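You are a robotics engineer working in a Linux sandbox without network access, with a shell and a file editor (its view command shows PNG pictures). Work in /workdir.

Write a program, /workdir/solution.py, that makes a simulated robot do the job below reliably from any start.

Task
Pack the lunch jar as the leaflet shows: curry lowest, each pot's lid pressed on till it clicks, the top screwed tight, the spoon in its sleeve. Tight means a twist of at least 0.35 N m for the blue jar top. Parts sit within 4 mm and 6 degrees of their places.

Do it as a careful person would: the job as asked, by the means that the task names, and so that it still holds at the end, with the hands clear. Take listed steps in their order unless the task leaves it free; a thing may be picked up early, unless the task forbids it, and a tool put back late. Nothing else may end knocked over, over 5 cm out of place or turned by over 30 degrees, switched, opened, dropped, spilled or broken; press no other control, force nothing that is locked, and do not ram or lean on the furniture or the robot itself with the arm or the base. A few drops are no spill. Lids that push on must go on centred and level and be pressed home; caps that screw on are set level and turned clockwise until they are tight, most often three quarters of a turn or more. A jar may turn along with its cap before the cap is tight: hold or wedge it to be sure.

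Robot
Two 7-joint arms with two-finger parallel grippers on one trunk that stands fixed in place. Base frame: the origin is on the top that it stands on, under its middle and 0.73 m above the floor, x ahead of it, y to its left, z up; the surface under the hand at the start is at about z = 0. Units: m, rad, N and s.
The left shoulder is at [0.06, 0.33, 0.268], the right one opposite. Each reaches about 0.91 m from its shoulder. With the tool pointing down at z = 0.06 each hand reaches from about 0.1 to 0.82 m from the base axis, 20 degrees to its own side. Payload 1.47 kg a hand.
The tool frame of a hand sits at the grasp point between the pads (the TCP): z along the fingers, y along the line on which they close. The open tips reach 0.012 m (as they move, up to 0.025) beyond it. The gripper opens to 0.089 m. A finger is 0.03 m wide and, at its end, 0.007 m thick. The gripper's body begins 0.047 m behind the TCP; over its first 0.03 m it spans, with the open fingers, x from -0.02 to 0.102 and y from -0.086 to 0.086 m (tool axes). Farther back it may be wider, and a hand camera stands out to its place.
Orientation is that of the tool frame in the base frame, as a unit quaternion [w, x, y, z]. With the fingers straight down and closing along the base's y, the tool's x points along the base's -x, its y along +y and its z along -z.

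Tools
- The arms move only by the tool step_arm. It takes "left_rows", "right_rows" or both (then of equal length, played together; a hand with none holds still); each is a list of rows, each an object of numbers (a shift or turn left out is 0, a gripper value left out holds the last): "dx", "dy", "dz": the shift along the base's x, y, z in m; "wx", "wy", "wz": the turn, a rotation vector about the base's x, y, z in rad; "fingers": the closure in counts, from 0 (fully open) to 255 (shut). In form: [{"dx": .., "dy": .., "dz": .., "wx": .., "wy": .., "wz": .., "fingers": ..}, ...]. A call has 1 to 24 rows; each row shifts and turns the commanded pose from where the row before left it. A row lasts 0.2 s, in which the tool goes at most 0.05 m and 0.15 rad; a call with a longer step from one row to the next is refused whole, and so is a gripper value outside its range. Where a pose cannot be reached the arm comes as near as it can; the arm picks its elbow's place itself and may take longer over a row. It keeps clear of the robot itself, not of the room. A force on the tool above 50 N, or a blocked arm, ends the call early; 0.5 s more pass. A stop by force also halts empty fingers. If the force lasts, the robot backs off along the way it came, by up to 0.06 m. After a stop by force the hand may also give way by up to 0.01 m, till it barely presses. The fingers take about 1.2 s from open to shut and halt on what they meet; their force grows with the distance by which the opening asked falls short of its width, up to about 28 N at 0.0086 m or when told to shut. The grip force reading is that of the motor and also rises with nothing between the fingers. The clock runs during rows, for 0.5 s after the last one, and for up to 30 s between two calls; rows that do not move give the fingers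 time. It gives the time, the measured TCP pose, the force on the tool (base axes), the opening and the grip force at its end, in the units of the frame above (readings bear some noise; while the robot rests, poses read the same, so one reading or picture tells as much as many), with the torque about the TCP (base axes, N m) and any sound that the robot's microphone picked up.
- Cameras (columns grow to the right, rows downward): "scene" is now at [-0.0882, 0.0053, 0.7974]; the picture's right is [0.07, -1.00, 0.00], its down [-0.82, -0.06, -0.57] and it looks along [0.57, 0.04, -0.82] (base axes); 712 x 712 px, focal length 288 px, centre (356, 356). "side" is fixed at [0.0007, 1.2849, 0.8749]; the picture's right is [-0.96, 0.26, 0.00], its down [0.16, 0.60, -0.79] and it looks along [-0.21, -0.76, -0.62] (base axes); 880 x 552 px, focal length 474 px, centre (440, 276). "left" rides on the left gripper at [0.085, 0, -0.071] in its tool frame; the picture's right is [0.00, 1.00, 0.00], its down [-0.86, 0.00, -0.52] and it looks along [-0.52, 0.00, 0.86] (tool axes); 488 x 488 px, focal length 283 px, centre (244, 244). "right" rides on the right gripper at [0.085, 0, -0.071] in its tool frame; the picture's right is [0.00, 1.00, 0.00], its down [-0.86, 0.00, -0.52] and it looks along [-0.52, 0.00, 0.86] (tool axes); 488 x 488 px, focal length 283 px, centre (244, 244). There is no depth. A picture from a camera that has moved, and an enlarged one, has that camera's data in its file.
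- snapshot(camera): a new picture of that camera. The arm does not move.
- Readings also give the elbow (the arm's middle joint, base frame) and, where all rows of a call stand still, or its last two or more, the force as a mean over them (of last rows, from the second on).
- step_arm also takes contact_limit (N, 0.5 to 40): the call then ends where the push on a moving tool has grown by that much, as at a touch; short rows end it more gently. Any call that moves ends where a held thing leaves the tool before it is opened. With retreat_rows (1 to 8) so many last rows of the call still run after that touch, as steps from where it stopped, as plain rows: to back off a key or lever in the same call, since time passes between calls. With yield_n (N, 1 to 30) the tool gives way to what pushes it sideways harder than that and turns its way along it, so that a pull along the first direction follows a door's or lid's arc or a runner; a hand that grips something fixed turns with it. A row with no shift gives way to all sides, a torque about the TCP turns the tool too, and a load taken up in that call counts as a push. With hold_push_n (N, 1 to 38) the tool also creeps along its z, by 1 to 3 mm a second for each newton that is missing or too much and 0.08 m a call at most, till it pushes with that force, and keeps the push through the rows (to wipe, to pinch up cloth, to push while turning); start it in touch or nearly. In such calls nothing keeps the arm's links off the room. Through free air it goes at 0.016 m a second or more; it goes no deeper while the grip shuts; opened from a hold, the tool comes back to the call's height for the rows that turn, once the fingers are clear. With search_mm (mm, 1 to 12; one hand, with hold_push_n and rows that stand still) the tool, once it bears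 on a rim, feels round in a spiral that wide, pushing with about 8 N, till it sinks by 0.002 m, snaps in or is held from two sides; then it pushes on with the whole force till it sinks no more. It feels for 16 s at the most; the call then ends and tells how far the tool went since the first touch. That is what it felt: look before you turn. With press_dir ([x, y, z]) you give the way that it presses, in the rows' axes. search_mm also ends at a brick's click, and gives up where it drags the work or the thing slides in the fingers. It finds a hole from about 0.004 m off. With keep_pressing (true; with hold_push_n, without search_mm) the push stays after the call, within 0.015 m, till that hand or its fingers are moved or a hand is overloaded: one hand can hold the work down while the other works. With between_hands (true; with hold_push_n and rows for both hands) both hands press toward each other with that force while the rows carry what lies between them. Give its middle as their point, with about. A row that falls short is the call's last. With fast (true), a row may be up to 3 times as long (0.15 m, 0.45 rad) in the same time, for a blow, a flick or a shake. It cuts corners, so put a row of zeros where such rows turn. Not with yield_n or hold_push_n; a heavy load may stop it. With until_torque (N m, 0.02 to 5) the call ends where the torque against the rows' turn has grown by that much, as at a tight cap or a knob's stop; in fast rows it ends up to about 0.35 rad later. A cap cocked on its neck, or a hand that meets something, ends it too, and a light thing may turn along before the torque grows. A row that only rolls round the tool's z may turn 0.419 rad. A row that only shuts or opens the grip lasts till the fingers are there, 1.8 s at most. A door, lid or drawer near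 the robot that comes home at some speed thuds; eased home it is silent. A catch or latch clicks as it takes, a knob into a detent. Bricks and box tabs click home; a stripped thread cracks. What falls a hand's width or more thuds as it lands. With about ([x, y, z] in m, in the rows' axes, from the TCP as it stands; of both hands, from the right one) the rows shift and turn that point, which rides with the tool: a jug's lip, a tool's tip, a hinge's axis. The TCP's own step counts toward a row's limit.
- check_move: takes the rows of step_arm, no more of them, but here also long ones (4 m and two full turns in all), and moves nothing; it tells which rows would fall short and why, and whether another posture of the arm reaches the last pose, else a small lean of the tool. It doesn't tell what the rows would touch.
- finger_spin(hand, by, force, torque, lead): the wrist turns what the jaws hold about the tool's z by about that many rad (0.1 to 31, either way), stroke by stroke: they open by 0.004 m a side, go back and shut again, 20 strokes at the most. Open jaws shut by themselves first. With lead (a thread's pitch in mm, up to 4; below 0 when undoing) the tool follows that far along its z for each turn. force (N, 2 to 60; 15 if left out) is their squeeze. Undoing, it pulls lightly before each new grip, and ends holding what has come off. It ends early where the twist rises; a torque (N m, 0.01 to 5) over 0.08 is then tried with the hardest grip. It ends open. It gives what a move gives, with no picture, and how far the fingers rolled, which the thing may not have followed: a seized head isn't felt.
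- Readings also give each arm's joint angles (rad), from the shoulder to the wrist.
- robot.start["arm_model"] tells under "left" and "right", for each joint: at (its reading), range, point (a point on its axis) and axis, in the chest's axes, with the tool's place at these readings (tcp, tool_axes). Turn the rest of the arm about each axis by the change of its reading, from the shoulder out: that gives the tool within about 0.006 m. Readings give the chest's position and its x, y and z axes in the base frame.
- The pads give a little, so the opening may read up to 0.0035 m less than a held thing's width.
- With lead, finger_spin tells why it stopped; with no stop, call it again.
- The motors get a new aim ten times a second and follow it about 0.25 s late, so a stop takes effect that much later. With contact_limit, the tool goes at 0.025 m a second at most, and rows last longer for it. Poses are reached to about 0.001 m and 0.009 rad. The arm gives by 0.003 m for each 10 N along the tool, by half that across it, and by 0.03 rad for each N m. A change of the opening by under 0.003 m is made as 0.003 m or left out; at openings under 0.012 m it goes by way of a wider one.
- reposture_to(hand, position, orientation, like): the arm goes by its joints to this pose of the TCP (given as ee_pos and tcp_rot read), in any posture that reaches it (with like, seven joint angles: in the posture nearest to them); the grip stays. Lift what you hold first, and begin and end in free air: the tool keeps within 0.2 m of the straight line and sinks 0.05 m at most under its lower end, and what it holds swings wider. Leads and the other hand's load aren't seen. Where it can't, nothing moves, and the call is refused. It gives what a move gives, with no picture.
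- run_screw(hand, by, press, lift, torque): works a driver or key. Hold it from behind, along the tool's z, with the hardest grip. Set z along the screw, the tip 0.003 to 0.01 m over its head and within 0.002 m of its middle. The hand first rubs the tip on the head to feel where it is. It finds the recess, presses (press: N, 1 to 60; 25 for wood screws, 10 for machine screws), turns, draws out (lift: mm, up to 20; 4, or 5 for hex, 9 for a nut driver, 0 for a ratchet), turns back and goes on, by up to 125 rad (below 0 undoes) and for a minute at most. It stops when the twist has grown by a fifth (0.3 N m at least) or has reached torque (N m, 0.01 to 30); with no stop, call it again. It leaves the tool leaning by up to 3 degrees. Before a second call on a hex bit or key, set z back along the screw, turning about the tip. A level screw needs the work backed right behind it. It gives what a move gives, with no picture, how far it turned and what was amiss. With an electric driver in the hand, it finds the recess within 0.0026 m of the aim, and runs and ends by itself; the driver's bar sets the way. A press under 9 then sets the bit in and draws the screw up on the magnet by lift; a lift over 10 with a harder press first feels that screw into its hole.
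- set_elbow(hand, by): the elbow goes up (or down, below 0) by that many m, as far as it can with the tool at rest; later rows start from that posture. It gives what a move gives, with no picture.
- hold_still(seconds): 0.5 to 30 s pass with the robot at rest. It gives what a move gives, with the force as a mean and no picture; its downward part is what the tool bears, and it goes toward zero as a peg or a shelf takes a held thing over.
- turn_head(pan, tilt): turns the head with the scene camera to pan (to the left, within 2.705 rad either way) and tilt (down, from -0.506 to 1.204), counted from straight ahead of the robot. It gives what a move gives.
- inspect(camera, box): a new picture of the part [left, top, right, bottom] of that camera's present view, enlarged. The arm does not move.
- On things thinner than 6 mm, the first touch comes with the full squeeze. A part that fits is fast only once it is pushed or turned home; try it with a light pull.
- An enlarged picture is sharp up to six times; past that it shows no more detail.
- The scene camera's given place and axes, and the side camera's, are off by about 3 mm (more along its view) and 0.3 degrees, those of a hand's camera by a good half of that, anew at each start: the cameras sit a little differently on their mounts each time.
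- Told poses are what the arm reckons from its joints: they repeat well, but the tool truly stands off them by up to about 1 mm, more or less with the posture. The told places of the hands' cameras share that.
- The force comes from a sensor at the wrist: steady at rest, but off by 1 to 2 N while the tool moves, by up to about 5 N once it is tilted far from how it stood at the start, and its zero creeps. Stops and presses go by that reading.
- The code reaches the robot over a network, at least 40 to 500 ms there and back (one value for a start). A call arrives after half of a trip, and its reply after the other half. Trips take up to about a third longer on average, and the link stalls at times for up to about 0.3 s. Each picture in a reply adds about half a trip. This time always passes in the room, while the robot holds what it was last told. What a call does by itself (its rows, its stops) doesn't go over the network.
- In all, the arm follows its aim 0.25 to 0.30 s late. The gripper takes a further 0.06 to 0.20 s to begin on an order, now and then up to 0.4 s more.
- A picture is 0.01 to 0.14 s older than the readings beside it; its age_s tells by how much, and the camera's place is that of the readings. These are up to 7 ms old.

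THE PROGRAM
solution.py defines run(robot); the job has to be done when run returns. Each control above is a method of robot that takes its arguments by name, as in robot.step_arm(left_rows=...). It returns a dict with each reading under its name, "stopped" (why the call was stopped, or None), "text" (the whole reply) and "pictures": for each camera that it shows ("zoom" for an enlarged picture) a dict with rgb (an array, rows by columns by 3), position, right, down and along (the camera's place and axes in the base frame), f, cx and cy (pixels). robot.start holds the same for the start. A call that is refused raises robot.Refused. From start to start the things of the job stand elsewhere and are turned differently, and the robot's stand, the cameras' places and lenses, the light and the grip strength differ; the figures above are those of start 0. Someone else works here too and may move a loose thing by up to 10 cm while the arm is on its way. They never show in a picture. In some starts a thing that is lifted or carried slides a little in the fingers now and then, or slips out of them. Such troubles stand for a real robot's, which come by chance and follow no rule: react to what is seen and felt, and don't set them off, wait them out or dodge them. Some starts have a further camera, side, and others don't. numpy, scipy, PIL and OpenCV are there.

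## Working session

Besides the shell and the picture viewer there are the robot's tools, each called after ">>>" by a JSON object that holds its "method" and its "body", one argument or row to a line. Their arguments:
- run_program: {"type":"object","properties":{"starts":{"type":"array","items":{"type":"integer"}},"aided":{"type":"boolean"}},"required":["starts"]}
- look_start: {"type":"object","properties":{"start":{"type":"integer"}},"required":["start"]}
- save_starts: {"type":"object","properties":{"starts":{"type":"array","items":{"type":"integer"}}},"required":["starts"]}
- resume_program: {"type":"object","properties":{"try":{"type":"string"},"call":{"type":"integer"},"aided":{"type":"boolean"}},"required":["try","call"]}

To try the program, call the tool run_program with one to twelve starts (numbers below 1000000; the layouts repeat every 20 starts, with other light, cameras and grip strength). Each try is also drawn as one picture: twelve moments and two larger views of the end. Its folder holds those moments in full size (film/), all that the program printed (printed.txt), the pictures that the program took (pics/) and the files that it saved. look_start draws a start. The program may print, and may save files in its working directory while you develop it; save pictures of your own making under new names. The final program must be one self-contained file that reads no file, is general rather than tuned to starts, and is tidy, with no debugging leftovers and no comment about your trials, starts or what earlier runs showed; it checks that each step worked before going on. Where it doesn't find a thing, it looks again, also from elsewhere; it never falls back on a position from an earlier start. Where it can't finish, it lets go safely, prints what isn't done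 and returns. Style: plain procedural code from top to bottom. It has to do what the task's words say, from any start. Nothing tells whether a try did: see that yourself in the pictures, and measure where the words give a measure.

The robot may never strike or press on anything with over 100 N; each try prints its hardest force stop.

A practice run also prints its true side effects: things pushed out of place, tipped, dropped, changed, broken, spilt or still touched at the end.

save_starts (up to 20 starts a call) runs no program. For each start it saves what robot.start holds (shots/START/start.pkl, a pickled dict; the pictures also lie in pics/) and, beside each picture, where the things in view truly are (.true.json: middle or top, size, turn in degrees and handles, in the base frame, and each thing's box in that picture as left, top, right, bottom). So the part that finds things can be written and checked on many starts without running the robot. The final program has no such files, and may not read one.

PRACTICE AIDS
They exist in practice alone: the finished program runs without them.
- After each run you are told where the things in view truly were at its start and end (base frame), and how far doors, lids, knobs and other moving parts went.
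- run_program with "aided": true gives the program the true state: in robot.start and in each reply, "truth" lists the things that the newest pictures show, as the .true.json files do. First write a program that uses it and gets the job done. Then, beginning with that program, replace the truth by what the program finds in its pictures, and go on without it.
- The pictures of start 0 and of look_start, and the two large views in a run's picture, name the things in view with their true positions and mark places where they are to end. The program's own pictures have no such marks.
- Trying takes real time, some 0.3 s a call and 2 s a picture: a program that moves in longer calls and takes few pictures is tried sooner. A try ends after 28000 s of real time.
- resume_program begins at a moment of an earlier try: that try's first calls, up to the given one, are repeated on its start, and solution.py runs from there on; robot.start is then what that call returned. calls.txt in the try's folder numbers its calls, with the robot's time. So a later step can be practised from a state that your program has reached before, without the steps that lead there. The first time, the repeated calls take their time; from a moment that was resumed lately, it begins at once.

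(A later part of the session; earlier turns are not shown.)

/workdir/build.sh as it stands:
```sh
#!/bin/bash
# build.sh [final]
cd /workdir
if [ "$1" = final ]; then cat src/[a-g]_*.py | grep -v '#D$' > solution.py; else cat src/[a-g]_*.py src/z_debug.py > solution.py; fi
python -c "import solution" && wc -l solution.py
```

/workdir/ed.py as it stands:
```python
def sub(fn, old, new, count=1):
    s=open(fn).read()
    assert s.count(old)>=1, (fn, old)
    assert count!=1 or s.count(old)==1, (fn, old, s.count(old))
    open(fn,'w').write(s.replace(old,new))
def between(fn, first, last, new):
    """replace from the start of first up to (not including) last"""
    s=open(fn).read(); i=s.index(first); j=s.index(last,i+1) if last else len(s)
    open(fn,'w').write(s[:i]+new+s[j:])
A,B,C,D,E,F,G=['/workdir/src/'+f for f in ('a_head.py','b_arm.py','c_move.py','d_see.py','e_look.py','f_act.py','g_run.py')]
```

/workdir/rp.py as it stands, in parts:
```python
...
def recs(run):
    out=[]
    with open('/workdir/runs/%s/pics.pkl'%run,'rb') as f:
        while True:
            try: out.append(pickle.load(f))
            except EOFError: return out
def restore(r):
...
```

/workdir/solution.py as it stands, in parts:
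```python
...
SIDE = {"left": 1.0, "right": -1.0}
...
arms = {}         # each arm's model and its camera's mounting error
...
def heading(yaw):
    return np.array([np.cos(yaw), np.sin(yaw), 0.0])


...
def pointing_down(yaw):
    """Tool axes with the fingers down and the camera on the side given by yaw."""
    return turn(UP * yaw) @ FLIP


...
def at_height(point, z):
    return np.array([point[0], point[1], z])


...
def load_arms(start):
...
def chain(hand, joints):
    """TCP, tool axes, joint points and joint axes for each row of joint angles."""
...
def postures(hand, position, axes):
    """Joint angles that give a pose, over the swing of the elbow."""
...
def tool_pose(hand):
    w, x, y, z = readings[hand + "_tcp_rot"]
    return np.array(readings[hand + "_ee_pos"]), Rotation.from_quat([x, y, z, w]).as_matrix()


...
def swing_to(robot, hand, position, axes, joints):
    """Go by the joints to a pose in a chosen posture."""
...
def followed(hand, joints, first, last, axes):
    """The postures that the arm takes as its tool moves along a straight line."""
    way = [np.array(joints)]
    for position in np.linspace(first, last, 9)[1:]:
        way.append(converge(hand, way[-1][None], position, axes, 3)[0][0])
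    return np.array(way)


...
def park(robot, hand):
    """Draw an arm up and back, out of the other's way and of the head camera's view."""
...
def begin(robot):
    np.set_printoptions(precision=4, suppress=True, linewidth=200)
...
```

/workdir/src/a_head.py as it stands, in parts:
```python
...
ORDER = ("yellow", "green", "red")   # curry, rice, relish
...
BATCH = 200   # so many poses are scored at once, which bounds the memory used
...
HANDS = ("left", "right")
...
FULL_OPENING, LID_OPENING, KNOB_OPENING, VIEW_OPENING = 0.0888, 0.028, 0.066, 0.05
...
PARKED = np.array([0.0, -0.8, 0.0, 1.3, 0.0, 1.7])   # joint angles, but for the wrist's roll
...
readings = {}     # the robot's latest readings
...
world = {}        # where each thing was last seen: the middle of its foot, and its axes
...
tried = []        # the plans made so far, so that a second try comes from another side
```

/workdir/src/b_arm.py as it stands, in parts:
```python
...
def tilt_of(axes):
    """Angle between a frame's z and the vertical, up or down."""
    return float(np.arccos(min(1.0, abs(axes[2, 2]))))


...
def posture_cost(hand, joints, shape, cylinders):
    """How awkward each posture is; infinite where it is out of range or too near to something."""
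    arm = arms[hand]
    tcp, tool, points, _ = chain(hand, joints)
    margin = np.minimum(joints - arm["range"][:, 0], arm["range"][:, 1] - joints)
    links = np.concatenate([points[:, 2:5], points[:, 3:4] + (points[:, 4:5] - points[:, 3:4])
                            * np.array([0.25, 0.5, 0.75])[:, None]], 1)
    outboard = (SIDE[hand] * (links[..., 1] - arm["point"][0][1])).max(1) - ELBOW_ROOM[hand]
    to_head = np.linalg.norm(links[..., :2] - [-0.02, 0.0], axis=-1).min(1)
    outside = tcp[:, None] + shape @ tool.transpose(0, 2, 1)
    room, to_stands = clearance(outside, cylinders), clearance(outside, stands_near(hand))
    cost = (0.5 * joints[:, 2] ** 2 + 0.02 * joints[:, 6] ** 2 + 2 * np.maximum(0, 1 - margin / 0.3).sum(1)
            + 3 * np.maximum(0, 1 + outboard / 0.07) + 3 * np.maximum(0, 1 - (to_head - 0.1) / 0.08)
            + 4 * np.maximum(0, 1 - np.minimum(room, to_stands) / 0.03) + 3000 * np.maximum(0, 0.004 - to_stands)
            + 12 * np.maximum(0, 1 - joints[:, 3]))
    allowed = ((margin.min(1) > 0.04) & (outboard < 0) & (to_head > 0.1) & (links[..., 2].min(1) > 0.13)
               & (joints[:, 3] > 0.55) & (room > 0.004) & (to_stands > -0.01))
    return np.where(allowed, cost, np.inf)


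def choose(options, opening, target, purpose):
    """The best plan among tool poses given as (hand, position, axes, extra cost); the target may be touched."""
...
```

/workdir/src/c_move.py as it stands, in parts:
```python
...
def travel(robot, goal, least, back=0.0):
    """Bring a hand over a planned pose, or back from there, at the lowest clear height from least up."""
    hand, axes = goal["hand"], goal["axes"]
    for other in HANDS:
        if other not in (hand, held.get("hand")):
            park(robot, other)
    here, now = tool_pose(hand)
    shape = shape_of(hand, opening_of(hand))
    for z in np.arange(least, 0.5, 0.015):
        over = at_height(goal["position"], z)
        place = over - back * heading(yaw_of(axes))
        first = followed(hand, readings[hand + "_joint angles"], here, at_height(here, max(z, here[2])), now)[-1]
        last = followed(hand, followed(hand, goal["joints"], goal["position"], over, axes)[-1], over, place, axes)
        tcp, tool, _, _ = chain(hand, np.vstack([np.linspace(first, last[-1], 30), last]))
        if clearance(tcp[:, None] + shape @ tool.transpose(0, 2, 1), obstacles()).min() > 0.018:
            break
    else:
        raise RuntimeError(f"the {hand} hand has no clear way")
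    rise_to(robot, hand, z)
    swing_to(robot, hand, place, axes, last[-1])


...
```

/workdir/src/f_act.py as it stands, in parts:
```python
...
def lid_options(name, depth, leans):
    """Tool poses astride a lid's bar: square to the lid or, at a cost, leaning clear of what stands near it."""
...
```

```bash
cd /workdir && cat > t_plan20.py <<'EOF'
import rp,glob,sys
from rp import *
rp.dbg=lambda *a:None
runs=[('047_start%d'%s) for s in range(200,212)]+['048_start%d'%s for s in range(212,218)]+['039_start158','039_start159']
def show(name,hands,leans,depth=0.009):
    tried.clear()
    try:
        g=choose([o for o in lid_options(name,depth,leans) if o[0] in hands],LID_OPENING,name,'x')
        return '%s %4.1f j3 %4.1f j4 %.2f t%2.0f'%(g['hand'][0],g['cost'],g['joints'][2],g['joints'][3],np.degrees(tilt_of(g['axes']))), g
    except RuntimeError: return 'none', None
for run in runs:
    R=[r for r in recs(run) if r['n']<=30]; restore(R[-1])
    for h in HANDS: readings[h+'_joint angles']=list(PARKED)+[0]
    for c in ORDER:
        s,g=show(c+' lid',HANDS,(0.09,0.18,0.27,0.36,0.45))
        if g is None or g['cost']>3.2:
            o=[h for h in HANDS if g is None or h!=g['hand']]
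            print(int(run[-3:])%20,c,world[c+' lid']['position'][:2].round(3),s,'| other',show(c+' lid',o,(0.09,0.18,0.27,0.36,0.45))[0])
EOF
echo before; python t_plan20.py; python - <<'EOF'
from ed import *
sub(B,'''            + 12 * np.maximum(0, 1 - joints[:, 3]))
''','''            + 12 * np.maximum(0, 1 - joints[:, 3]) + 15 * cramped)
''')
sub(B,'''    cost = (0.5 * joints[:, 2] ** 2''','''    cramped = (joints[:, 3] > 3.0) & (np.abs(joints[:, 2]) > 0.5)   # the arm may then swing its elbow round
    cost = (0.5 * joints[:, 2] ** 2''')
sub(B,'(joints[:, 3] > 0.55)','(joints[:, 3] > 0.8)')
EOF
echo after; python t_plan20.py
```

```text
before
1 red [ 0.265 -0.348] r  4.0 j3  1.0 j4 3.10 t 0 | other l  6.5 j3  0.2 j4 0.84 t 0
2 red [ 0.207 -0.22 ] l 11.5 j3  0.4 j4 1.85 t 5 | other r 14.0 j3  1.4 j4 3.11 t 2
4 red [ 0.24  -0.253] l  4.5 j3  0.2 j4 1.61 t 0 | other r  4.8 j3  1.2 j4 3.11 t 0
6 red [ 0.323 -0.367] r  4.4 j3  0.4 j4 2.96 t 0 | other l 13.6 j3  0.0 j4 0.97 t10
9 yellow [0.202 0.408] l  6.9 j3 -1.4 j4 3.11 t 5 | other r 13.2 j3  0.4 j4 0.89 t15
10 red [ 0.219 -0.299] l 18.2 j3  0.2 j4 1.87 t21 | other r 24.2 j3  1.0 j4 3.11 t10
11 red [ 0.211 -0.213] l  7.4 j3  0.4 j4 1.95 t 7 | other r  9.4 j3  1.0 j4 3.11 t 7
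12 yellow [0.21  0.308] r  8.6 j3  0.2 j4 1.17 t 5 | other l 11.3 j3  0.8 j4 3.12 t15
13 yellow [0.221 0.278] r  3.3 j3  0.2 j4 1.50 t 0 | other l  6.7 j3  1.2 j4 3.12 t 5
14 yellow [0.222 0.306] r  5.3 j3  0.2 j4 1.32 t 0 | other l  8.5 j3 -1.2 j4 3.10 t10
14 red [ 0.195 -0.276] r  8.2 j3  1.2 j4 3.12 t10 | other l  8.7 j3  0.2 j4 1.60 t 5
15 yellow [0.206 0.192] r  6.2 j3  0.6 j4 2.06 t18 | other l  7.0 j3 -0.6 j4 3.12 t21
15 red [ 0.251 -0.36 ] r  5.7 j3  1.2 j4 3.12 t 0 | other l  5.8 j3  0.2 j4 1.00 t 5
17 red [ 0.186 -0.245] r 10.3 j3  1.2 j4 3.09 t10 | other l 12.6 j3  0.2 j4 1.83 t10
after
1 red [ 0.265 -0.348] l  6.5 j3  0.2 j4 0.84 t 0 | other r  7.2 j3  0.4 j4 3.08 t 5
2 red [ 0.207 -0.22 ] l 11.5 j3  0.4 j4 1.85 t 5 | other r 14.8 j3  0.4 j4 3.09 t31
4 red [ 0.24  -0.253] l  4.5 j3  0.2 j4 1.61 t 0 | other r  5.9 j3  0.4 j4 3.11 t 5
6 red [ 0.323 -0.367] r  4.4 j3  0.4 j4 2.96 t 0 | other l 13.6 j3  0.0 j4 0.97 t10
9 yellow [0.202 0.408] l 12.5 j3  0.0 j4 3.06 t15 | other r 13.2 j3  0.4 j4 0.89 t15
10 red [ 0.219 -0.299] l 18.2 j3  0.2 j4 1.87 t21 | other r 39.2 j3  1.0 j4 3.11 t10
11 yellow [0.266 0.34 ] r  4.2 j3  0.2 j4 0.94 t 0 | other l  4.3 j3 -0.4 j4 3.09 t 5
11 red [ 0.211 -0.213] l  7.4 j3  0.4 j4 1.95 t 7 | other r 11.0 j3  0.4 j4 3.08 t10
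12 yellow [0.21  0.308] r  8.6 j3  0.2 j4 1.17 t 5 | other l 12.2 j3  0.4 j4 3.08 t21
13 yellow [0.221 0.278] r  3.3 j3  0.2 j4 1.50 t 0 | other l  9.5 j3  0.2 j4 3.12 t10
14 yellow [0.222 0.306] r  5.3 j3  0.2 j4 1.32 t 0 | other l  9.4 j3 -0.4 j4 3.11 t15
14 red [ 0.195 -0.276] l  8.7 j3  0.2 j4 1.60 t 5 | other r  8.7 j3  0.0 j4 3.11 t15
15 yellow [0.206 0.192] r  6.2 j3  0.6 j4 2.06 t18 | other l  8.8 j3 -0.4 j4 3.06 t24
15 red [ 0.251 -0.36 ] l  5.8 j3  0.2 j4 1.00 t 5 | other r  5.9 j3 -0.4 j4 3.12 t 5
17 red [ 0.186 -0.245] l 12.6 j3  0.2 j4 1.83 t10 | other r 12.8 j3  0.2 j4 3.09 t15
19 red [ 0.274 -0.364] r  4.1 j3  0.2 j4 3.06 t 5 | other l  7.0 j3  0.2 j4 0.91 t 5
```

```bash
cd /workdir && ./build.sh && cat >> solution.py <<'EOF'


def run(robot):
    readings.update(robot.start); load_arms(robot.start); begin(robot)
    for h in HANDS: park(robot, h)
    print('parked', tool_pose('left')[0], tool_pose('right')[0])
    for hand in HANDS:
        s = SIDE[hand]; sh = arms[hand]['point'][0]
        for ang in (-1.3, -0.9):
            for j4 in (0.9, 0.75, 0.62, 0.5):
                for r in np.arange(0.6, 0.85, 0.002):
                    p = at_height(sh + r * heading(s * ang), 0.16); ax = pointing_down(0.0)
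                    J = postures(hand, p, ax); J = J[np.argmin(np.abs(J[:, 2] - 0.2))]
                    if J[3] < j4: break
                try:
                    x, y, z, w = Rotation.from_matrix(ax).as_quat()
                    t = readings['time_s']
                    rep = robot.reposture_to(hand=hand, position=p.tolist(), orientation=[w, x, y, z], like=J.tolist()); readings.update(rep)
                    print(hand, p[:2].round(2), 'j4 %.2f off %.2f %.0fs' % (J[3], np.abs(np.array(rep[hand + '_joint angles']) - J).max(), rep['time_s'] - t), rep['stopped'] or '')
                except robot.Refused as e:
                    print(hand, p[:2].round(2), 'j4 %.2f' % J[3], 'refused')
                try: park(robot, hand)
                except RuntimeError as e:
                    tcp, tool, _, _ = chain(hand, np.append(PARKED, 0)[None]); swing_to(robot, hand, tcp[0], tool[0], np.append(PARKED, 0))
EOF
```

```text
1531 solution.py
```

>>> {"method": "run_program", "body": {
  "starts": [15],
  "aided": true
}}

```text
start 15: the program ran to its end; ended at 209 s after 106 calls; force stops 0; side effects: none; picture: runs/049_start15/film.png
truly, at the start (base frame, m): lunch jar middle [0.314, -0.05, 0.064], turned -88.0 degrees; yellow curry pot middle [0.281, 0.081, 0.032], turned -88.0 degrees; green rice pot middle [0.446, 0.035, 0.03], turned 13.0 degrees; red relish pot middle [0.288, -0.189, 0.025], turned -88.0 degrees; lunch spoon middle [0.421, -0.305, 0.076], turned -88.0 degrees; yellow pot lid middle [0.205, 0.191, 0.017], turned 81.0 degrees; green pot lid middle [0.349, 0.255, 0.019], turned -174.0 degrees; red pot lid middle [0.253, -0.362, 0.019], turned -106.0 degrees; blue jar top middle [0.452, -0.124, 0.039], turned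 -168.0 degrees; lunch jar leaflet middle [0.63, 0.182, 0.133], turned -89.0 degrees; beech board middle [0.349, -0.043, 0.021], turned -88.0 degrees; hand mill leaflet middle [0.627, -0.27, 0.133], turned -90.0 degrees
truly, at the end (base frame, m): lunch jar middle [0.314, -0.05, 0.064], turned -88.0 degrees; yellow curry pot middle [0.281, 0.081, 0.032], turned -88.0 degrees; green rice pot middle [0.446, 0.035, 0.03], turned 13.0 degrees; red relish pot middle [0.288, -0.189, 0.025], turned -88.0 degrees; lunch spoon middle [0.421, -0.305, 0.076], turned -88.0 degrees; yellow pot lid middle [0.205, 0.191, 0.017], turned 81.0 degrees; green pot lid middle [0.349, 0.255, 0.019], turned -174.0 degrees; red pot lid middle [0.253, -0.362, 0.019], turned -106.0 degrees; blue jar top middle [0.452, -0.124, 0.039], turned -168.0 degrees
parked [0.2281 0.3309 0.7624] [ 0.2266 -0.3295  0.764 ]
left [ 0.24 -0.33] j4 0.89 off 0.04 6s 
left [ 0.25 -0.34] j4 0.74 off 0.02 4s 
left [ 0.25 -0.35] j4 0.61 off 0.03 4s 
left [ 0.25 -0.35] j4 0.42 off 0.07 4s 
left [ 0.49 -0.21] j4 0.89 off 0.03 3s 
left [ 0.5  -0.22] j4 0.74 off 0.01 4s 
left [ 0.5  -0.22] j4 0.61 off 0.04 3s 
left [ 0.5  -0.23] j4 0.42 off 0.01 4s 
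right [0.24 0.34] j4 0.89 off 0.01 5s 
right [0.25 0.34] j4 0.74 off 0.01 4s 
right [0.25 0.35] j4 0.61 off 0.03 4s 
right [0.25 0.35] j4 0.40 off 0.08 4s 
right [0.49 0.21] j4 0.89 off 0.02 4s 
right [0.5  0.22] j4 0.74 off 0.03 3s 
right [0.5  0.22] j4 0.61 off 0.06 4s 
right [0.5  0.23] j4 0.40 off 0.04 4s
```

```bash
cd /workdir && for f in $(grep -l REFUSED runs/03[4-9]*/log.txt runs/04*/log.txt); do awk -v f=$f '/ plan /{p=$0} /REFUSED/{c++; if($1!=last){print f, p; } last=$1; n[$1]++} END{for(k in n) printf "   call %s x%d", k, n[k]; print ""}' $f; done | cut -c6-170; ./build.sh && cat >> solution.py <<'EOF'


def run(robot):
    readings.update(robot.start); load_arms(robot.start); begin(robot)
    for h in HANDS: park(robot, h)
    hand = 'left'
    for yaw in (74, -106):
        for p in ((0.253, -0.362, 0.131), (0.253, -0.362, 0.17), (0.253, -0.35, 0.131), (0.29, -0.345, 0.131)):
            for via in (0, 1):
                p = np.array(p); ax = pointing_down(np.radians(yaw))
                J = postures(hand, p, ax)
                if not len(J): print(yaw, p, 'no posture'); break
                J = J[np.argmin(np.abs(J[:, 2] - 0.2))]
                if via:
                    q = np.array([0.36, -0.15, 0.25]); K = followed(hand, J, p, q, ax)[-1]; swing_to(robot, hand, q, ax, K)
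                ok = True
                try:
                    x, y, z, w = Rotation.from_matrix(ax).as_quat()
                    t = readings['time_s']
                    rep = robot.reposture_to(hand=hand, position=p.tolist(), orientation=[w, x, y, z], like=J.tolist()); readings.update(rep)
                    print(yaw, p, via, J.round(2), 'off %.2f %.0fs' % (np.abs(np.array(rep[hand + '_joint angles']) - J).max(), rep['time_s'] - t), rep['stopped'] or '')
                except robot.Refused as e:
                    print(yaw, p, via, J.round(2), 'refused'); ok = False
                tcp, tool, _, _ = chain(hand, np.append(PARKED, 0)[None]); swing_to(robot, hand, tcp[0], tool[0], np.append(PARKED, 0))
                if ok: break
EOF
```

```text
034_start107/log.txt 12 25s plan None left 0.4 [ 0.98 -0.03  0.    2.11 -0.    1.06 -1.64] tilt 0
ll 15 x1
038_start141/log.txt 12 21s plan None left 0.5 [ 0.94  0.06  0.    2.01  0.    1.08 -1.68] tilt 0
ll 14 x1
038_start147/log.txt 234 384s plan None left 0.3 [ 0.98 -0.03  0.    2.11 -0.    1.06 -0.59] tilt 0
ll 236 x1
039_start155/log.txt 133 264s plan to lift the red lid left 4.6 [ 1.16  1.24  0.4   0.67 -0.39  1.28 -0.42] tilt 0
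039_start155/log.txt 151 295s plan to lift the red lid left 6.7 [ 1.16  1.24  0.4   0.66 -0.39  1.28  2.73] tilt 0
ll 133 x3   call 151 x3
039_start157/log.txt 108 178s plan to lift the green lid left 0.4 [ 0.27 -0.09  0.    2.8   0.    0.44  0.35] tilt 0
ll 108 x1
040_start160/log.txt 116 197s plan to lift the green pot left 0.0 [ 0.59 -0.08  0.    2.66 -0.    0.56  0.58] tilt 0
040_start160/log.txt 186 318s plan to lift the red lid right 5.4 [-0.41 -1.4   1.4   3.09  1.31  1.37 -1.92] tilt 5
040_start160/log.txt 243 411s plan to lift the top right 0.5 [ 0.5  -0.06  0.    2.62  0.    0.58 -1.59] tilt 0
ll 130 x1   call 188 x3   call 245 x1
040_start162/log.txt 186 330s plan to lift the red lid right 10.3 [ 0.34 -0.93  1.4   3.12  0.77  0.81 -0.87] tilt 27
ll 186 x3
040_start163/log.txt 148 275s plan to look for the green lid left 0.3 [ 0.66 -0.1   0.    2.06  0.    1.18  1.18] tilt 0
ll 148 x1
042_start162/log.txt 419 714s plan to take the spoon left 0.2 [ 0.77 -0.01  0.    1.68 -0.    1.47  0.24] tilt 0
ll 424 x1
045_start175/log.txt 141 237s plan to lift the red lid left 4.6 [ 1.16  1.24  0.4   0.67 -0.39  1.28 -0.45] tilt 0
045_start175/log.txt 160 266s plan to lift the red lid left 6.7 [ 1.16  1.24  0.4   0.67 -0.39  1.28  2.69] tilt 0
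045_start175/log.txt 345 624s plan None left 0.4 [ 0.97 -0.05  0.    2.14 -0.    1.06 -0.49] tilt 0
045_start175/log.txt 395 690s plan None left 0.5 [ 0.97 -0.05  0.    2.14 -0.    1.06 -0.49] tilt 0
ll 141 x3   call 160 x3   call 345 x1   call 395 x1
1531 solution.py
```

>>> {"method": "run_program", "body": {
  "starts": [15],
  "aided": true
}}

```text
start 15: the program ran to its end; ended at 38 s after 10 calls; force stops 0; side effects: none; picture: runs/050_start15/film.png
truly, at the start (base frame, m): lunch jar middle [0.314, -0.05, 0.064], turned -88.0 degrees; yellow curry pot middle [0.281, 0.081, 0.032], turned -88.0 degrees; green rice pot middle [0.446, 0.035, 0.03], turned 13.0 degrees; red relish pot middle [0.288, -0.189, 0.025], turned -88.0 degrees; lunch spoon middle [0.421, -0.305, 0.076], turned -88.0 degrees; yellow pot lid middle [0.205, 0.191, 0.017], turned 81.0 degrees; green pot lid middle [0.349, 0.255, 0.019], turned -174.0 degrees; red pot lid middle [0.253, -0.362, 0.019], turned -106.0 degrees; blue jar top middle [0.452, -0.124, 0.039], turned -168.0 degrees; lunch jar leaflet middle [0.63, 0.182, 0.133], turned -89.0 degrees; beech board middle [0.349, -0.043, 0.021], turned -88.0 degrees; hand mill leaflet middle [0.627, -0.27, 0.133], turned -90.0 degrees
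truly, at the end (base frame, m): lunch jar middle [0.314, -0.05, 0.064], turned -88.0 degrees; yellow curry pot middle [0.281, 0.081, 0.032], turned -88.0 degrees; green rice pot middle [0.446, 0.035, 0.03], turned 13.0 degrees; red relish pot middle [0.288, -0.189, 0.025], turned -88.0 degrees; lunch spoon middle [0.421, -0.305, 0.076], turned -88.0 degrees; yellow pot lid middle [0.205, 0.191, 0.017], turned 81.0 degrees; green pot lid middle [0.349, 0.255, 0.019], turned -174.0 degrees; red pot lid middle [0.253, -0.362, 0.019], turned -106.0 degrees; blue jar top middle [0.452, -0.124, 0.039], turned -168.0 degrees
74 [ 0.253 -0.362  0.131] no posture
74 [ 0.253 -0.362  0.17 ] no posture
74 [ 0.253 -0.35   0.131] 0 [ 1.22  1.06  0.2   0.72 -0.18  1.38  2.64] off 0.09 7s 
74 [ 0.29  -0.345  0.131] 0 [ 1.19  1.14  0.2   0.55 -0.18  1.45  2.58] off 0.02 5s 
-106 [ 0.253 -0.362  0.131] no posture
-106 [ 0.253 -0.362  0.17 ] no posture
-106 [ 0.253 -0.35   0.131] 0 [ 1.22  1.06  0.2   0.71 -0.18  1.38 -0.5 ] off 0.04 4s 
-106 [ 0.29  -0.345  0.131] 0 [ 1.19  1.14  0.2   0.55 -0.18  1.45 -0.56] off 0.05 3s
```

```bash
cd /workdir && python - <<'EOF'
from ed import *
sub(B,'(joints[:, 3] > 0.8)','(joints[:, 3] > 0.9)')
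sub(C,'''        raise RuntimeError(f"the {hand} hand has no clear way")
''','''        raise RuntimeError(f"the {hand} hand has no clear way")
    if np.linalg.norm(tcp[-1] - place) > 0.002:
        raise RuntimeError(f"the {hand} hand cannot reach so far")
''')
EOF
./build.sh; python t_plan20.py | cut -c1-60
rm -rf runs/00* runs/01* runs/02*; du -sh runs
```

```text
1533 solution.py
1 red [ 0.265 -0.348] r  7.2 j3  0.4 j4 3.08 t 5 | other l  
2 red [ 0.207 -0.22 ] l 11.5 j3  0.4 j4 1.85 t 5 | other r 1
4 red [ 0.24  -0.253] l  4.5 j3  0.2 j4 1.61 t 0 | other r  
6 red [ 0.323 -0.367] r  4.4 j3  0.4 j4 2.96 t 0 | other l 1
9 yellow [0.202 0.408] l 12.5 j3  0.0 j4 3.06 t15 | other r 
10 red [ 0.219 -0.299] l 18.2 j3  0.2 j4 1.87 t21 | other r 
11 yellow [0.266 0.34 ] r  4.2 j3  0.2 j4 0.94 t 0 | other l
11 red [ 0.211 -0.213] l  7.4 j3  0.4 j4 1.95 t 7 | other r 
12 yellow [0.21  0.308] r  8.6 j3  0.2 j4 1.17 t 5 | other l
13 yellow [0.221 0.278] r  3.3 j3  0.2 j4 1.50 t 0 | other l
14 yellow [0.222 0.306] r  5.3 j3  0.2 j4 1.32 t 0 | other l
14 red [ 0.195 -0.276] l  8.7 j3  0.2 j4 1.60 t 5 | other r 
15 yellow [0.206 0.192] r  6.2 j3  0.6 j4 2.06 t18 | other l
15 red [ 0.251 -0.36 ] l  5.8 j3  0.2 j4 1.00 t 5 | other r 
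17 red [ 0.186 -0.245] l 12.6 j3  0.2 j4 1.83 t10 | other r 
19 red [ 0.274 -0.364] r  4.1 j3  0.2 j4 3.06 t 5 | other l 
6.1G	runs
```

>>> {"method": "run_program", "body": {
  "starts": [221,228,229,231,254,235,257,238,239,252,222,230]
}}

```text
start 221: the program ran to its end; ended at 810 s after 334 calls; force stops 0; side effects: none; picture: runs/051_start221/film.png
truly, at the start (base frame, m): lunch jar middle [0.339, -0.062, 0.064], turned -165.0 degrees; yellow curry pot middle [0.235, 0.075, 0.032], turned -90.0 degrees; green rice pot middle [0.415, 0.067, 0.03], turned 93.0 degrees; red relish pot middle [0.235, -0.195, 0.025], turned -90.0 degrees; lunch spoon middle [0.365, -0.314, 0.076], turned -90.0 degrees; yellow pot lid middle [0.245, 0.252, 0.019], turned 58.0 degrees; green pot lid middle [0.414, 0.243, 0.019], turned -91.0 degrees; red pot lid middle [0.267, -0.351, 0.019], turned 6.0 degrees; blue jar top middle [0.391, -0.198, 0.039], turned -84.0 degrees; lunch jar leaflet middle [0.577, 0.17, 0.133], turned -90.0 degrees; hand mill leaflet middle [0.577, -0.27, 0.133], turned -90.0 degrees; beech board middle [0.3, -0.05, 0.021], turned -90.0 degrees
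truly, at the end (base frame, m): lunch jar middle [0.34, -0.062, 0.064], turned -166.0 degrees; yellow curry pot middle [0.347, -0.061, 0.04], turned -137.0 degrees; green rice pot middle [0.347, -0.061, 0.082], turned 14.0 degrees; red relish pot middle [0.347, -0.062, 0.117], turned -77.0 degrees; lunch spoon middle [0.29, -0.075, 0.088], turned -167.0 degrees; yellow pot lid middle [0.347, -0.061, 0.057], turned 14.0 degrees; green pot lid middle [0.347, -0.061, 0.097], turned -166.0 degrees; red pot lid middle [0.347, -0.062, 0.127], turned 14.0 degrees; blue jar top middle [0.347, -0.061, 0.131], turned -83.0 degrees
Trouble: the green lid slipped from the fingers
Trouble: the red lid is not where it was
Trouble: the top slipped from the fingers

start 228: the program ran to its end; ended at 738 s after 368 calls; force stops 0; side effects: none; picture: runs/051_start228/film.png
truly, at the start (base frame, m): lunch jar middle [0.315, -0.007, 0.064], turned -90.0 degrees; yellow curry pot middle [0.285, 0.125, 0.032], turned -90.0 degrees; green rice pot middle [0.451, 0.082, 0.03], turned -156.0 degrees; red relish pot middle [0.289, -0.168, 0.025], turned 164.0 degrees; lunch spoon middle [0.415, -0.264, 0.076], turned -90.0 degrees; yellow pot lid middle [0.278, 0.265, 0.019], turned -100.0 degrees; green pot lid middle [0.457, 0.286, 0.019], turned 162.0 degrees; red pot lid middle [0.26, -0.293, 0.019], turned -81.0 degrees; blue jar top middle [0.45, -0.064, 0.039], turned 93.0 degrees; beech board middle [0.35, 0.0, 0.021], turned -90.0 degrees; hand mill leaflet middle [0.627, -0.22, 0.133], turned -90.0 degrees; lunch jar leaflet middle [0.627, 0.22, 0.133], turned -90.0 degrees
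truly, at the end (base frame, m): lunch jar middle [0.315, -0.006, 0.064], turned -92.0 degrees; yellow curry pot middle [0.315, 0.001, 0.04], turned -92.0 degrees; green rice pot middle [0.315, 0.001, 0.082], turned 173.0 degrees; red relish pot middle [0.315, 0.0, 0.117], turned 133.0 degrees; lunch spoon middle [0.314, -0.058, 0.088], turned -91.0 degrees; yellow pot lid middle [0.315, 0.001, 0.057], turned -92.0 degrees; green pot lid middle [0.315, 0.001, 0.097], turned 89.0 degrees; red pot lid middle [0.315, 0.0, 0.127], turned 88.0 degrees; blue jar top middle [0.315, 0.001, 0.131], turned 127.0 degrees
Trouble: the red lid is not where it was
Trouble: the right hand was stopped: stopped in row 5 (right hand): the force on the tool changed by as much as was aske
Trouble: the right hand was stopped: stopped in row 5 (right hand): the force on the tool changed by as much as was aske
Trouble: the left hand was stopped: stopped in row 5 (left hand): the force on the tool changed by as much as was asked;
Trouble: the left hand was stopped: stopped in row 5 (left hand): the force on the tool changed by as much as was asked;
Trouble: the right hand was stopped: stopped in row 4 (right hand): the force on the tool changed by as much as was aske
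Trouble: the right hand was stopped: stopped in row 5 (right hand): the force on the tool changed by as much as was aske
Trouble: the left hand was stopped: stopped in row 5 (left hand): the force on the tool changed by as much as was asked;
Trouble: the left hand was stopped: stopped in row 5 (left hand): the force on the tool changed by as much as was asked;

start 229: the program ran to its end; ended at 520 s after 278 calls; force stops 0; side effects: none; picture: runs/051_start229/film.png
truly, at the start (base frame, m): lunch jar middle [0.265, 0.093, 0.064], turned -90.0 degrees; yellow curry pot middle [0.235, 0.225, 0.032], turned -90.0 degrees; green rice pot middle [0.4, 0.202, 0.03], turned -145.0 degrees; red relish pot middle [0.235, -0.045, 0.025], turned -90.0 degrees; lunch spoon middle [0.365, -0.164, 0.076], turned -90.0 degrees; yellow pot lid middle [0.201, 0.408, 0.019], turned -54.0 degrees; green pot lid middle [0.341, 0.417, 0.019], turned -61.0 degrees; red pot lid middle [0.272, -0.182, 0.019], turned -69.0 degrees; blue jar top middle [0.365, -0.045, 0.039], turned -90.0 degrees; lunch jar leaflet middle [0.577, 0.32, 0.133], turned -90.0 degrees; hand mill leaflet middle [0.577, -0.12, 0.133], turned -90.0 degrees; beech board middle [0.3, 0.1, 0.021], turned -90.0 degrees
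truly, at the end (base frame, m): lunch jar middle [0.264, 0.093, 0.064], turned -91.0 degrees; yellow curry pot middle [0.265, 0.1, 0.04], turned -64.0 degrees; green rice pot middle [0.265, 0.099, 0.082], turned -116.0 degrees; red relish pot middle [0.265, 0.1, 0.117], turned -121.0 degrees; lunch spoon middle [0.263, 0.041, 0.088], turned -91.0 degrees; yellow pot lid middle [0.265, 0.1, 0.057], turned 89.0 degrees; green pot lid middle [0.265, 0.099, 0.097], turned -91.0 degrees; red pot lid middle [0.265, 0.1, 0.127], turned -91.0 degrees; blue jar top middle [0.264, 0.1, 0.131], turned -54.0 degrees

start 231: the program ran to its end; ended at 485 s after 281 calls; force stops 0; side effects: none; picture: runs/051_start231/film.png
truly, at the start (base frame, m): lunch jar middle [0.338, 0.064, 0.064], turned 8.0 degrees; yellow curry pot middle [0.289, 0.185, 0.032], turned -90.0 degrees; green rice pot middle [0.419, 0.184, 0.03], turned -90.0 degrees; red relish pot middle [0.287, -0.085, 0.025], turned -90.0 degrees; lunch spoon middle [0.416, -0.206, 0.076], turned -90.0 degrees; yellow pot lid middle [0.266, 0.341, 0.019], turned 140.0 degrees; green pot lid middle [0.404, 0.305, 0.019], turned 166.0 degrees; red pot lid middle [0.212, -0.213, 0.017], turned 23.0 degrees; blue jar top middle [0.417, -0.086, 0.039], turned -90.0 degrees; hand mill leaflet middle [0.627, -0.17, 0.133], turned -90.0 degrees; beech board middle [0.353, 0.059, 0.021], turned -90.0 degrees; lunch jar leaflet middle [0.625, 0.3, 0.133], turned -88.0 degrees
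truly, at the end (base frame, m): lunch jar middle [0.337, 0.069, 0.064], turned 2.0 degrees; yellow curry pot middle [0.33, 0.068, 0.04], turned -178.0 degrees; green rice pot middle [0.33, 0.069, 0.082], turned -58.0 degrees; red relish pot middle [0.331, 0.068, 0.117], turned -88.0 degrees; lunch spoon middle [0.388, 0.071, 0.088], turned 2.0 degrees; yellow pot lid middle [0.33, 0.068, 0.057], turned -177.0 degrees; green pot lid middle [0.33, 0.069, 0.097], turned -177.0 degrees; red pot lid middle [0.331, 0.068, 0.127], turned 2.0 degrees; blue jar top middle [0.33, 0.068, 0.131], turned -66.0 degrees

start 254: the program ran to its end; ended at 492 s after 279 calls; force stops 0; side effects: none; picture: runs/051_start254/film.png
truly, at the start (base frame, m): lunch jar middle [0.265, -0.007, 0.064], turned -90.0 degrees; yellow curry pot middle [0.235, 0.125, 0.032], turned -90.0 degrees; green rice pot middle [0.416, 0.123, 0.03], turned -5.0 degrees; red relish pot middle [0.235, -0.145, 0.025], turned -90.0 degrees; lunch spoon middle [0.365, -0.264, 0.076], turned -90.0 degrees; yellow pot lid middle [0.221, 0.307, 0.019], turned 115.0 degrees; green pot lid middle [0.365, 0.25, 0.019], turned -90.0 degrees; red pot lid middle [0.195, -0.276, 0.019], turned -146.0 degrees; blue jar top middle [0.395, -0.178, 0.039], turned 115.0 degrees; lunch jar leaflet middle [0.577, 0.22, 0.133], turned -90.0 degrees; hand mill leaflet middle [0.577, -0.22, 0.133], turned -90.0 degrees; beech board middle [0.3, 0.0, 0.021], turned -90.0 degrees
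truly, at the end (base frame, m): lunch jar middle [0.264, -0.004, 0.064], turned -93.0 degrees; yellow curry pot middle [0.264, 0.004, 0.04], turned -94.0 degrees; green rice pot middle [0.264, 0.003, 0.082], turned -158.0 degrees; red relish pot middle [0.265, 0.004, 0.117], turned 27.0 degrees; lunch spoon middle [0.261, -0.055, 0.088], turned -93.0 degrees; yellow pot lid middle [0.264, 0.004, 0.057], turned -94.0 degrees; green pot lid middle [0.264, 0.003, 0.097], turned 87.0 degrees; red pot lid middle [0.265, 0.004, 0.127], turned -93.0 degrees; blue jar top middle [0.264, 0.003, 0.131], turned 144.0 degrees

start 235: the program ran to its end; ended at 667 s after 330 calls; force stops 0; side effects: none; picture: runs/051_start235/film.png
truly, at the start (base frame, m): lunch jar middle [0.314, -0.05, 0.064], turned -88.0 degrees; yellow curry pot middle [0.281, 0.081, 0.032], turned -88.0 degrees; green rice pot middle [0.446, 0.035, 0.03], turned 13.0 degrees; red relish pot middle [0.288, -0.189, 0.025], turned -88.0 degrees; lunch spoon middle [0.421, -0.305, 0.076], turned -88.0 degrees; yellow pot lid middle [0.205, 0.191, 0.017], turned 81.0 degrees; green pot lid middle [0.349, 0.255, 0.019], turned -174.0 degrees; red pot lid middle [0.253, -0.362, 0.019], turned -106.0 degrees; blue jar top middle [0.453, -0.124, 0.039], turned -168.0 degrees; hand mill leaflet middle [0.627, -0.27, 0.133], turned -90.0 degrees; beech board middle [0.349, -0.042, 0.021], turned -88.0 degrees; lunch jar leaflet middle [0.63, 0.182, 0.133], turned -89.0 degrees
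truly, at the end (base frame, m): lunch jar middle [0.314, -0.049, 0.064], turned -90.0 degrees; yellow curry pot middle [0.315, -0.041, 0.04], turned -118.0 degrees; green rice pot middle [0.314, -0.042, 0.082], turned -17.0 degrees; red relish pot middle [0.314, -0.042, 0.117], turned -26.0 degrees; lunch spoon middle [0.314, -0.101, 0.088], turned -90.0 degrees; yellow pot lid middle [0.315, -0.041, 0.057], turned -90.0 degrees; green pot lid middle [0.314, -0.042, 0.097], turned 90.0 degrees; red pot lid middle [0.314, -0.042, 0.127], turned -90.0 degrees; blue jar top middle [0.314, -0.042, 0.131], turned -135.0 degrees
Trouble: the red lid slipped from the fingers
Trouble: the top is not where it was
Trouble: the top slipped from the fingers

start 257: the program ran to its end; ended at 508 s after 273 calls; force stops 0; side effects: none; picture: runs/051_start257/film.png
truly, at the start (base frame, m): lunch jar middle [0.264, 0.035, 0.064], turned -90.0 degrees; yellow curry pot middle [0.233, 0.167, 0.032], turned -90.0 degrees; green rice pot middle [0.409, 0.135, 0.03], turned -104.0 degrees; red relish pot middle [0.234, -0.103, 0.025], turned -90.0 degrees; lunch spoon middle [0.365, -0.221, 0.076], turned -90.0 degrees; yellow pot lid middle [0.234, 0.311, 0.019], turned -93.0 degrees; green pot lid middle [0.397, 0.314, 0.019], turned 5.0 degrees; red pot lid middle [0.187, -0.245, 0.019], turned 132.0 degrees; blue jar top middle [0.364, -0.102, 0.039], turned -90.0 degrees; hand mill leaflet middle [0.577, -0.17, 0.133], turned -90.0 degrees; beech board middle [0.298, 0.043, 0.021], turned -90.0 degrees; lunch jar leaflet middle [0.577, 0.27, 0.133], turned -90.0 degrees
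truly, at the end (base frame, m): lunch jar middle [0.264, 0.037, 0.064], turned -91.0 degrees; yellow curry pot middle [0.264, 0.045, 0.04], turned -91.0 degrees; green rice pot middle [0.263, 0.044, 0.082], turned -76.0 degrees; red relish pot middle [0.264, 0.043, 0.117], turned -92.0 degrees; lunch spoon middle [0.262, -0.015, 0.088], turned -91.0 degrees; yellow pot lid middle [0.264, 0.045, 0.057], turned -92.0 degrees; green pot lid middle [0.263, 0.044, 0.097], turned 88.0 degrees; red pot lid middle [0.264, 0.043, 0.127], turned 88.0 degrees; blue jar top middle [0.264, 0.044, 0.131], turned -55.0 degrees

start 238: the program ran to its end; ended at 624 s after 295 calls; force stops 0; side effects: none; picture: runs/051_start238/film.png
truly, at the start (base frame, m): lunch jar middle [0.265, -0.057, 0.064], turned -90.0 degrees; yellow curry pot middle [0.235, 0.075, 0.032], turned -90.0 degrees; green rice pot middle [0.365, 0.075, 0.03], turned -90.0 degrees; red relish pot middle [0.235, -0.195, 0.025], turned -90.0 degrees; lunch spoon middle [0.365, -0.314, 0.076], turned -90.0 degrees; yellow pot lid middle [0.261, 0.262, 0.019], turned 172.0 degrees; green pot lid middle [0.41, 0.266, 0.019], turned -12.0 degrees; red pot lid middle [0.235, -0.318, 0.019], turned -90.0 degrees; blue jar top middle [0.366, -0.223, 0.039], turned 21.0 degrees; hand mill leaflet middle [0.577, -0.27, 0.133], turned -90.0 degrees; lunch jar leaflet middle [0.577, 0.17, 0.133], turned -90.0 degrees; beech board middle [0.3, -0.05, 0.021], turned -90.0 degrees
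truly, at the end (base frame, m): lunch jar middle [0.265, -0.055, 0.064], turned -92.0 degrees; yellow curry pot middle [0.265, -0.048, 0.04], turned -93.0 degrees; green rice pot middle [0.265, -0.048, 0.082], turned 112.0 degrees; red relish pot middle [0.265, -0.048, 0.117], turned -93.0 degrees; lunch spoon middle [0.263, -0.108, 0.088], turned -92.0 degrees; yellow pot lid middle [0.265, -0.048, 0.057], turned -92.0 degrees; green pot lid middle [0.265, -0.048, 0.097], turned 88.0 degrees; red pot lid middle [0.265, -0.048, 0.127], turned -93.0 degrees; blue jar top middle [0.265, -0.048, 0.131], turned 56.0 degrees
Trouble: the yellow lid is not where it was
Trouble: reposture_to was refused: it found no way there; nothing moved

start 239: the program ran to its end; ended at 721 s after 311 calls; force stops 0; side effects: none; picture: runs/051_start239/film.png
truly, at the start (base frame, m): lunch jar middle [0.315, -0.057, 0.064], turned -90.0 degrees; yellow curry pot middle [0.285, 0.075, 0.032], turned -90.0 degrees; green rice pot middle [0.45, 0.014, 0.03], turned -78.0 degrees; red relish pot middle [0.285, -0.195, 0.025], turned -90.0 degrees; lunch spoon middle [0.415, -0.314, 0.076], turned -90.0 degrees; yellow pot lid middle [0.257, 0.237, 0.019], turned 167.0 degrees; green pot lid middle [0.425, 0.273, 0.019], turned -106.0 degrees; red pot lid middle [0.275, -0.366, 0.019], turned 127.0 degrees; blue jar top middle [0.46, -0.105, 0.039], turned -179.0 degrees; hand mill leaflet middle [0.627, -0.27, 0.133], turned -90.0 degrees; lunch jar leaflet middle [0.627, 0.17, 0.133], turned -90.0 degrees; beech board middle [0.35, -0.05, 0.021], turned -90.0 degrees
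truly, at the end (base frame, m): lunch jar middle [0.315, -0.056, 0.064], turned -91.0 degrees; green rice pot middle [0.315, -0.05, 0.082], turned -140.0 degrees; red relish pot middle [0.315, -0.049, 0.118], turned -122.0 degrees; lunch spoon middle [0.314, -0.11, 0.088], turned -91.0 degrees; yellow pot lid middle [0.314, -0.049, 0.057], turned -92.0 degrees; green pot lid middle [0.315, -0.05, 0.098], turned 88.0 degrees; red pot lid middle [0.315, -0.049, 0.128], turned 88.0 degrees; blue jar top middle [0.315, -0.049, 0.131], turned -161.0 degrees
Trouble: the yellow lid is not where it was
Trouble: the green lid slipped from the fingers

start 252: the program ran to its end; ended at 531 s after 284 calls; force stops 0; side effects: none; picture: runs/051_start252/film.png
truly, at the start (base frame, m): lunch jar middle [0.364, -0.011, 0.064], turned 179.0 degrees; yellow curry pot middle [0.235, 0.125, 0.032], turned -90.0 degrees; green rice pot middle [0.362, 0.163, 0.03], turned -13.0 degrees; red relish pot middle [0.235, -0.145, 0.025], turned -90.0 degrees; lunch spoon middle [0.365, -0.264, 0.076], turned -90.0 degrees; yellow pot lid middle [0.21, 0.308, 0.019], turned 48.0 degrees; green pot lid middle [0.369, 0.292, 0.019], turned 67.0 degrees; red pot lid middle [0.255, -0.315, 0.019], turned 75.0 degrees; blue jar top middle [0.367, -0.168, 0.039], turned -90.0 degrees; hand mill leaflet middle [0.577, -0.22, 0.133], turned -90.0 degrees; lunch jar leaflet middle [0.565, 0.287, 0.133], turned -88.0 degrees; beech board middle [0.3, 0.0, 0.021], turned -90.0 degrees
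truly, at the end (base frame, m): lunch jar middle [0.364, -0.012, 0.064], turned -177.0 degrees; yellow curry pot middle [0.372, -0.012, 0.04], turned -147.0 degrees; green rice pot middle [0.372, -0.012, 0.082], turned -40.0 degrees; red relish pot middle [0.373, -0.011, 0.117], turned 3.0 degrees; lunch spoon middle [0.313, -0.014, 0.088], turned -177.0 degrees; yellow pot lid middle [0.372, -0.012, 0.057], turned 3.0 degrees; green pot lid middle [0.372, -0.012, 0.097], turned 3.0 degrees; red pot lid middle [0.373, -0.011, 0.127], turned -177.0 degrees; blue jar top middle [0.371, -0.011, 0.131], turned -81.0 degrees
Trouble: the yellow lid is not where it was

start 222: the program ran to its end; ended at 504 s after 291 calls; force stops 0; side effects: none; picture: runs/051_start222/film.png
truly, at the start (base frame, m): lunch jar middle [0.315, 0.043, 0.064], turned -90.0 degrees; yellow curry pot middle [0.285, 0.175, 0.032], turned -90.0 degrees; green rice pot middle [0.442, 0.078, 0.03], turned -24.0 degrees; red relish pot middle [0.285, -0.095, 0.025], turned -90.0 degrees; lunch spoon middle [0.415, -0.214, 0.076], turned -90.0 degrees; yellow pot lid middle [0.23, 0.286, 0.019], turned -170.0 degrees; green pot lid middle [0.457, 0.282, 0.019], turned 90.0 degrees; red pot lid middle [0.207, -0.223, 0.016], turned -79.0 degrees; blue jar top middle [0.439, -0.121, 0.039], turned -171.0 degrees; lunch jar leaflet middle [0.629, 0.314, 0.133], turned -90.0 degrees; beech board middle [0.35, 0.05, 0.021], turned -90.0 degrees; hand mill leaflet middle [0.627, -0.17, 0.133], turned -90.0 degrees
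truly, at the end (base frame, m): lunch jar middle [0.315, 0.046, 0.064], turned -93.0 degrees; yellow curry pot middle [0.315, 0.054, 0.04], turned -94.0 degrees; green rice pot middle [0.315, 0.053, 0.082], turned -147.0 degrees; red relish pot middle [0.316, 0.052, 0.117], turned -94.0 degrees; lunch spoon middle [0.313, -0.008, 0.088], turned -93.0 degrees; yellow pot lid middle [0.315, 0.054, 0.057], turned -93.0 degrees; green pot lid middle [0.315, 0.053, 0.097], turned -93.0 degrees; red pot lid middle [0.316, 0.052, 0.127], turned -93.0 degrees; blue jar top middle [0.316, 0.053, 0.131], turned -144.0 degrees
Trouble: the green lid is not where it was

start 230: the program ran to its end; ended at 553 s after 286 calls; force stops 0; side effects: none; picture: runs/051_start230/film.png
truly, at the start (base frame, m): lunch jar middle [0.343, -0.048, 0.064], turned -87.0 degrees; yellow curry pot middle [0.283, 0.092, 0.032], turned -89.0 degrees; green rice pot middle [0.413, 0.094, 0.03], turned -89.0 degrees; red relish pot middle [0.287, -0.178, 0.025], turned -89.0 degrees; lunch spoon middle [0.419, -0.296, 0.076], turned -89.0 degrees; yellow pot lid middle [0.282, 0.217, 0.019], turned -89.0 degrees; green pot lid middle [0.432, 0.249, 0.019], turned 108.0 degrees; red pot lid middle [0.216, -0.301, 0.017], turned -121.0 degrees; blue jar top middle [0.417, -0.176, 0.039], turned -89.0 degrees; lunch jar leaflet middle [0.611, 0.186, 0.133], turned -92.0 degrees; hand mill leaflet middle [0.627, -0.27, 0.133], turned -90.0 degrees; beech board middle [0.35, -0.032, 0.021], turned -89.0 degrees
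truly, at the end (base frame, m): lunch jar middle [0.343, -0.046, 0.064], turned -85.0 degrees; yellow curry pot middle [0.343, -0.04, 0.04], turned 154.0 degrees; green rice pot middle [0.344, -0.039, 0.082], turned -148.0 degrees; red relish pot middle [0.343, -0.039, 0.117], turned 4.0 degrees; lunch spoon middle [0.347, -0.097, 0.088], turned -85.0 degrees; yellow pot lid middle [0.343, -0.04, 0.057], turned 94.0 degrees; green pot lid middle [0.344, -0.039, 0.097], turned 94.0 degrees; red pot lid middle [0.343, -0.039, 0.127], turned -86.0 degrees; blue jar top middle [0.343, -0.039, 0.131], turned -56.0 degrees
Trouble: the yellow lid is not where it was
```

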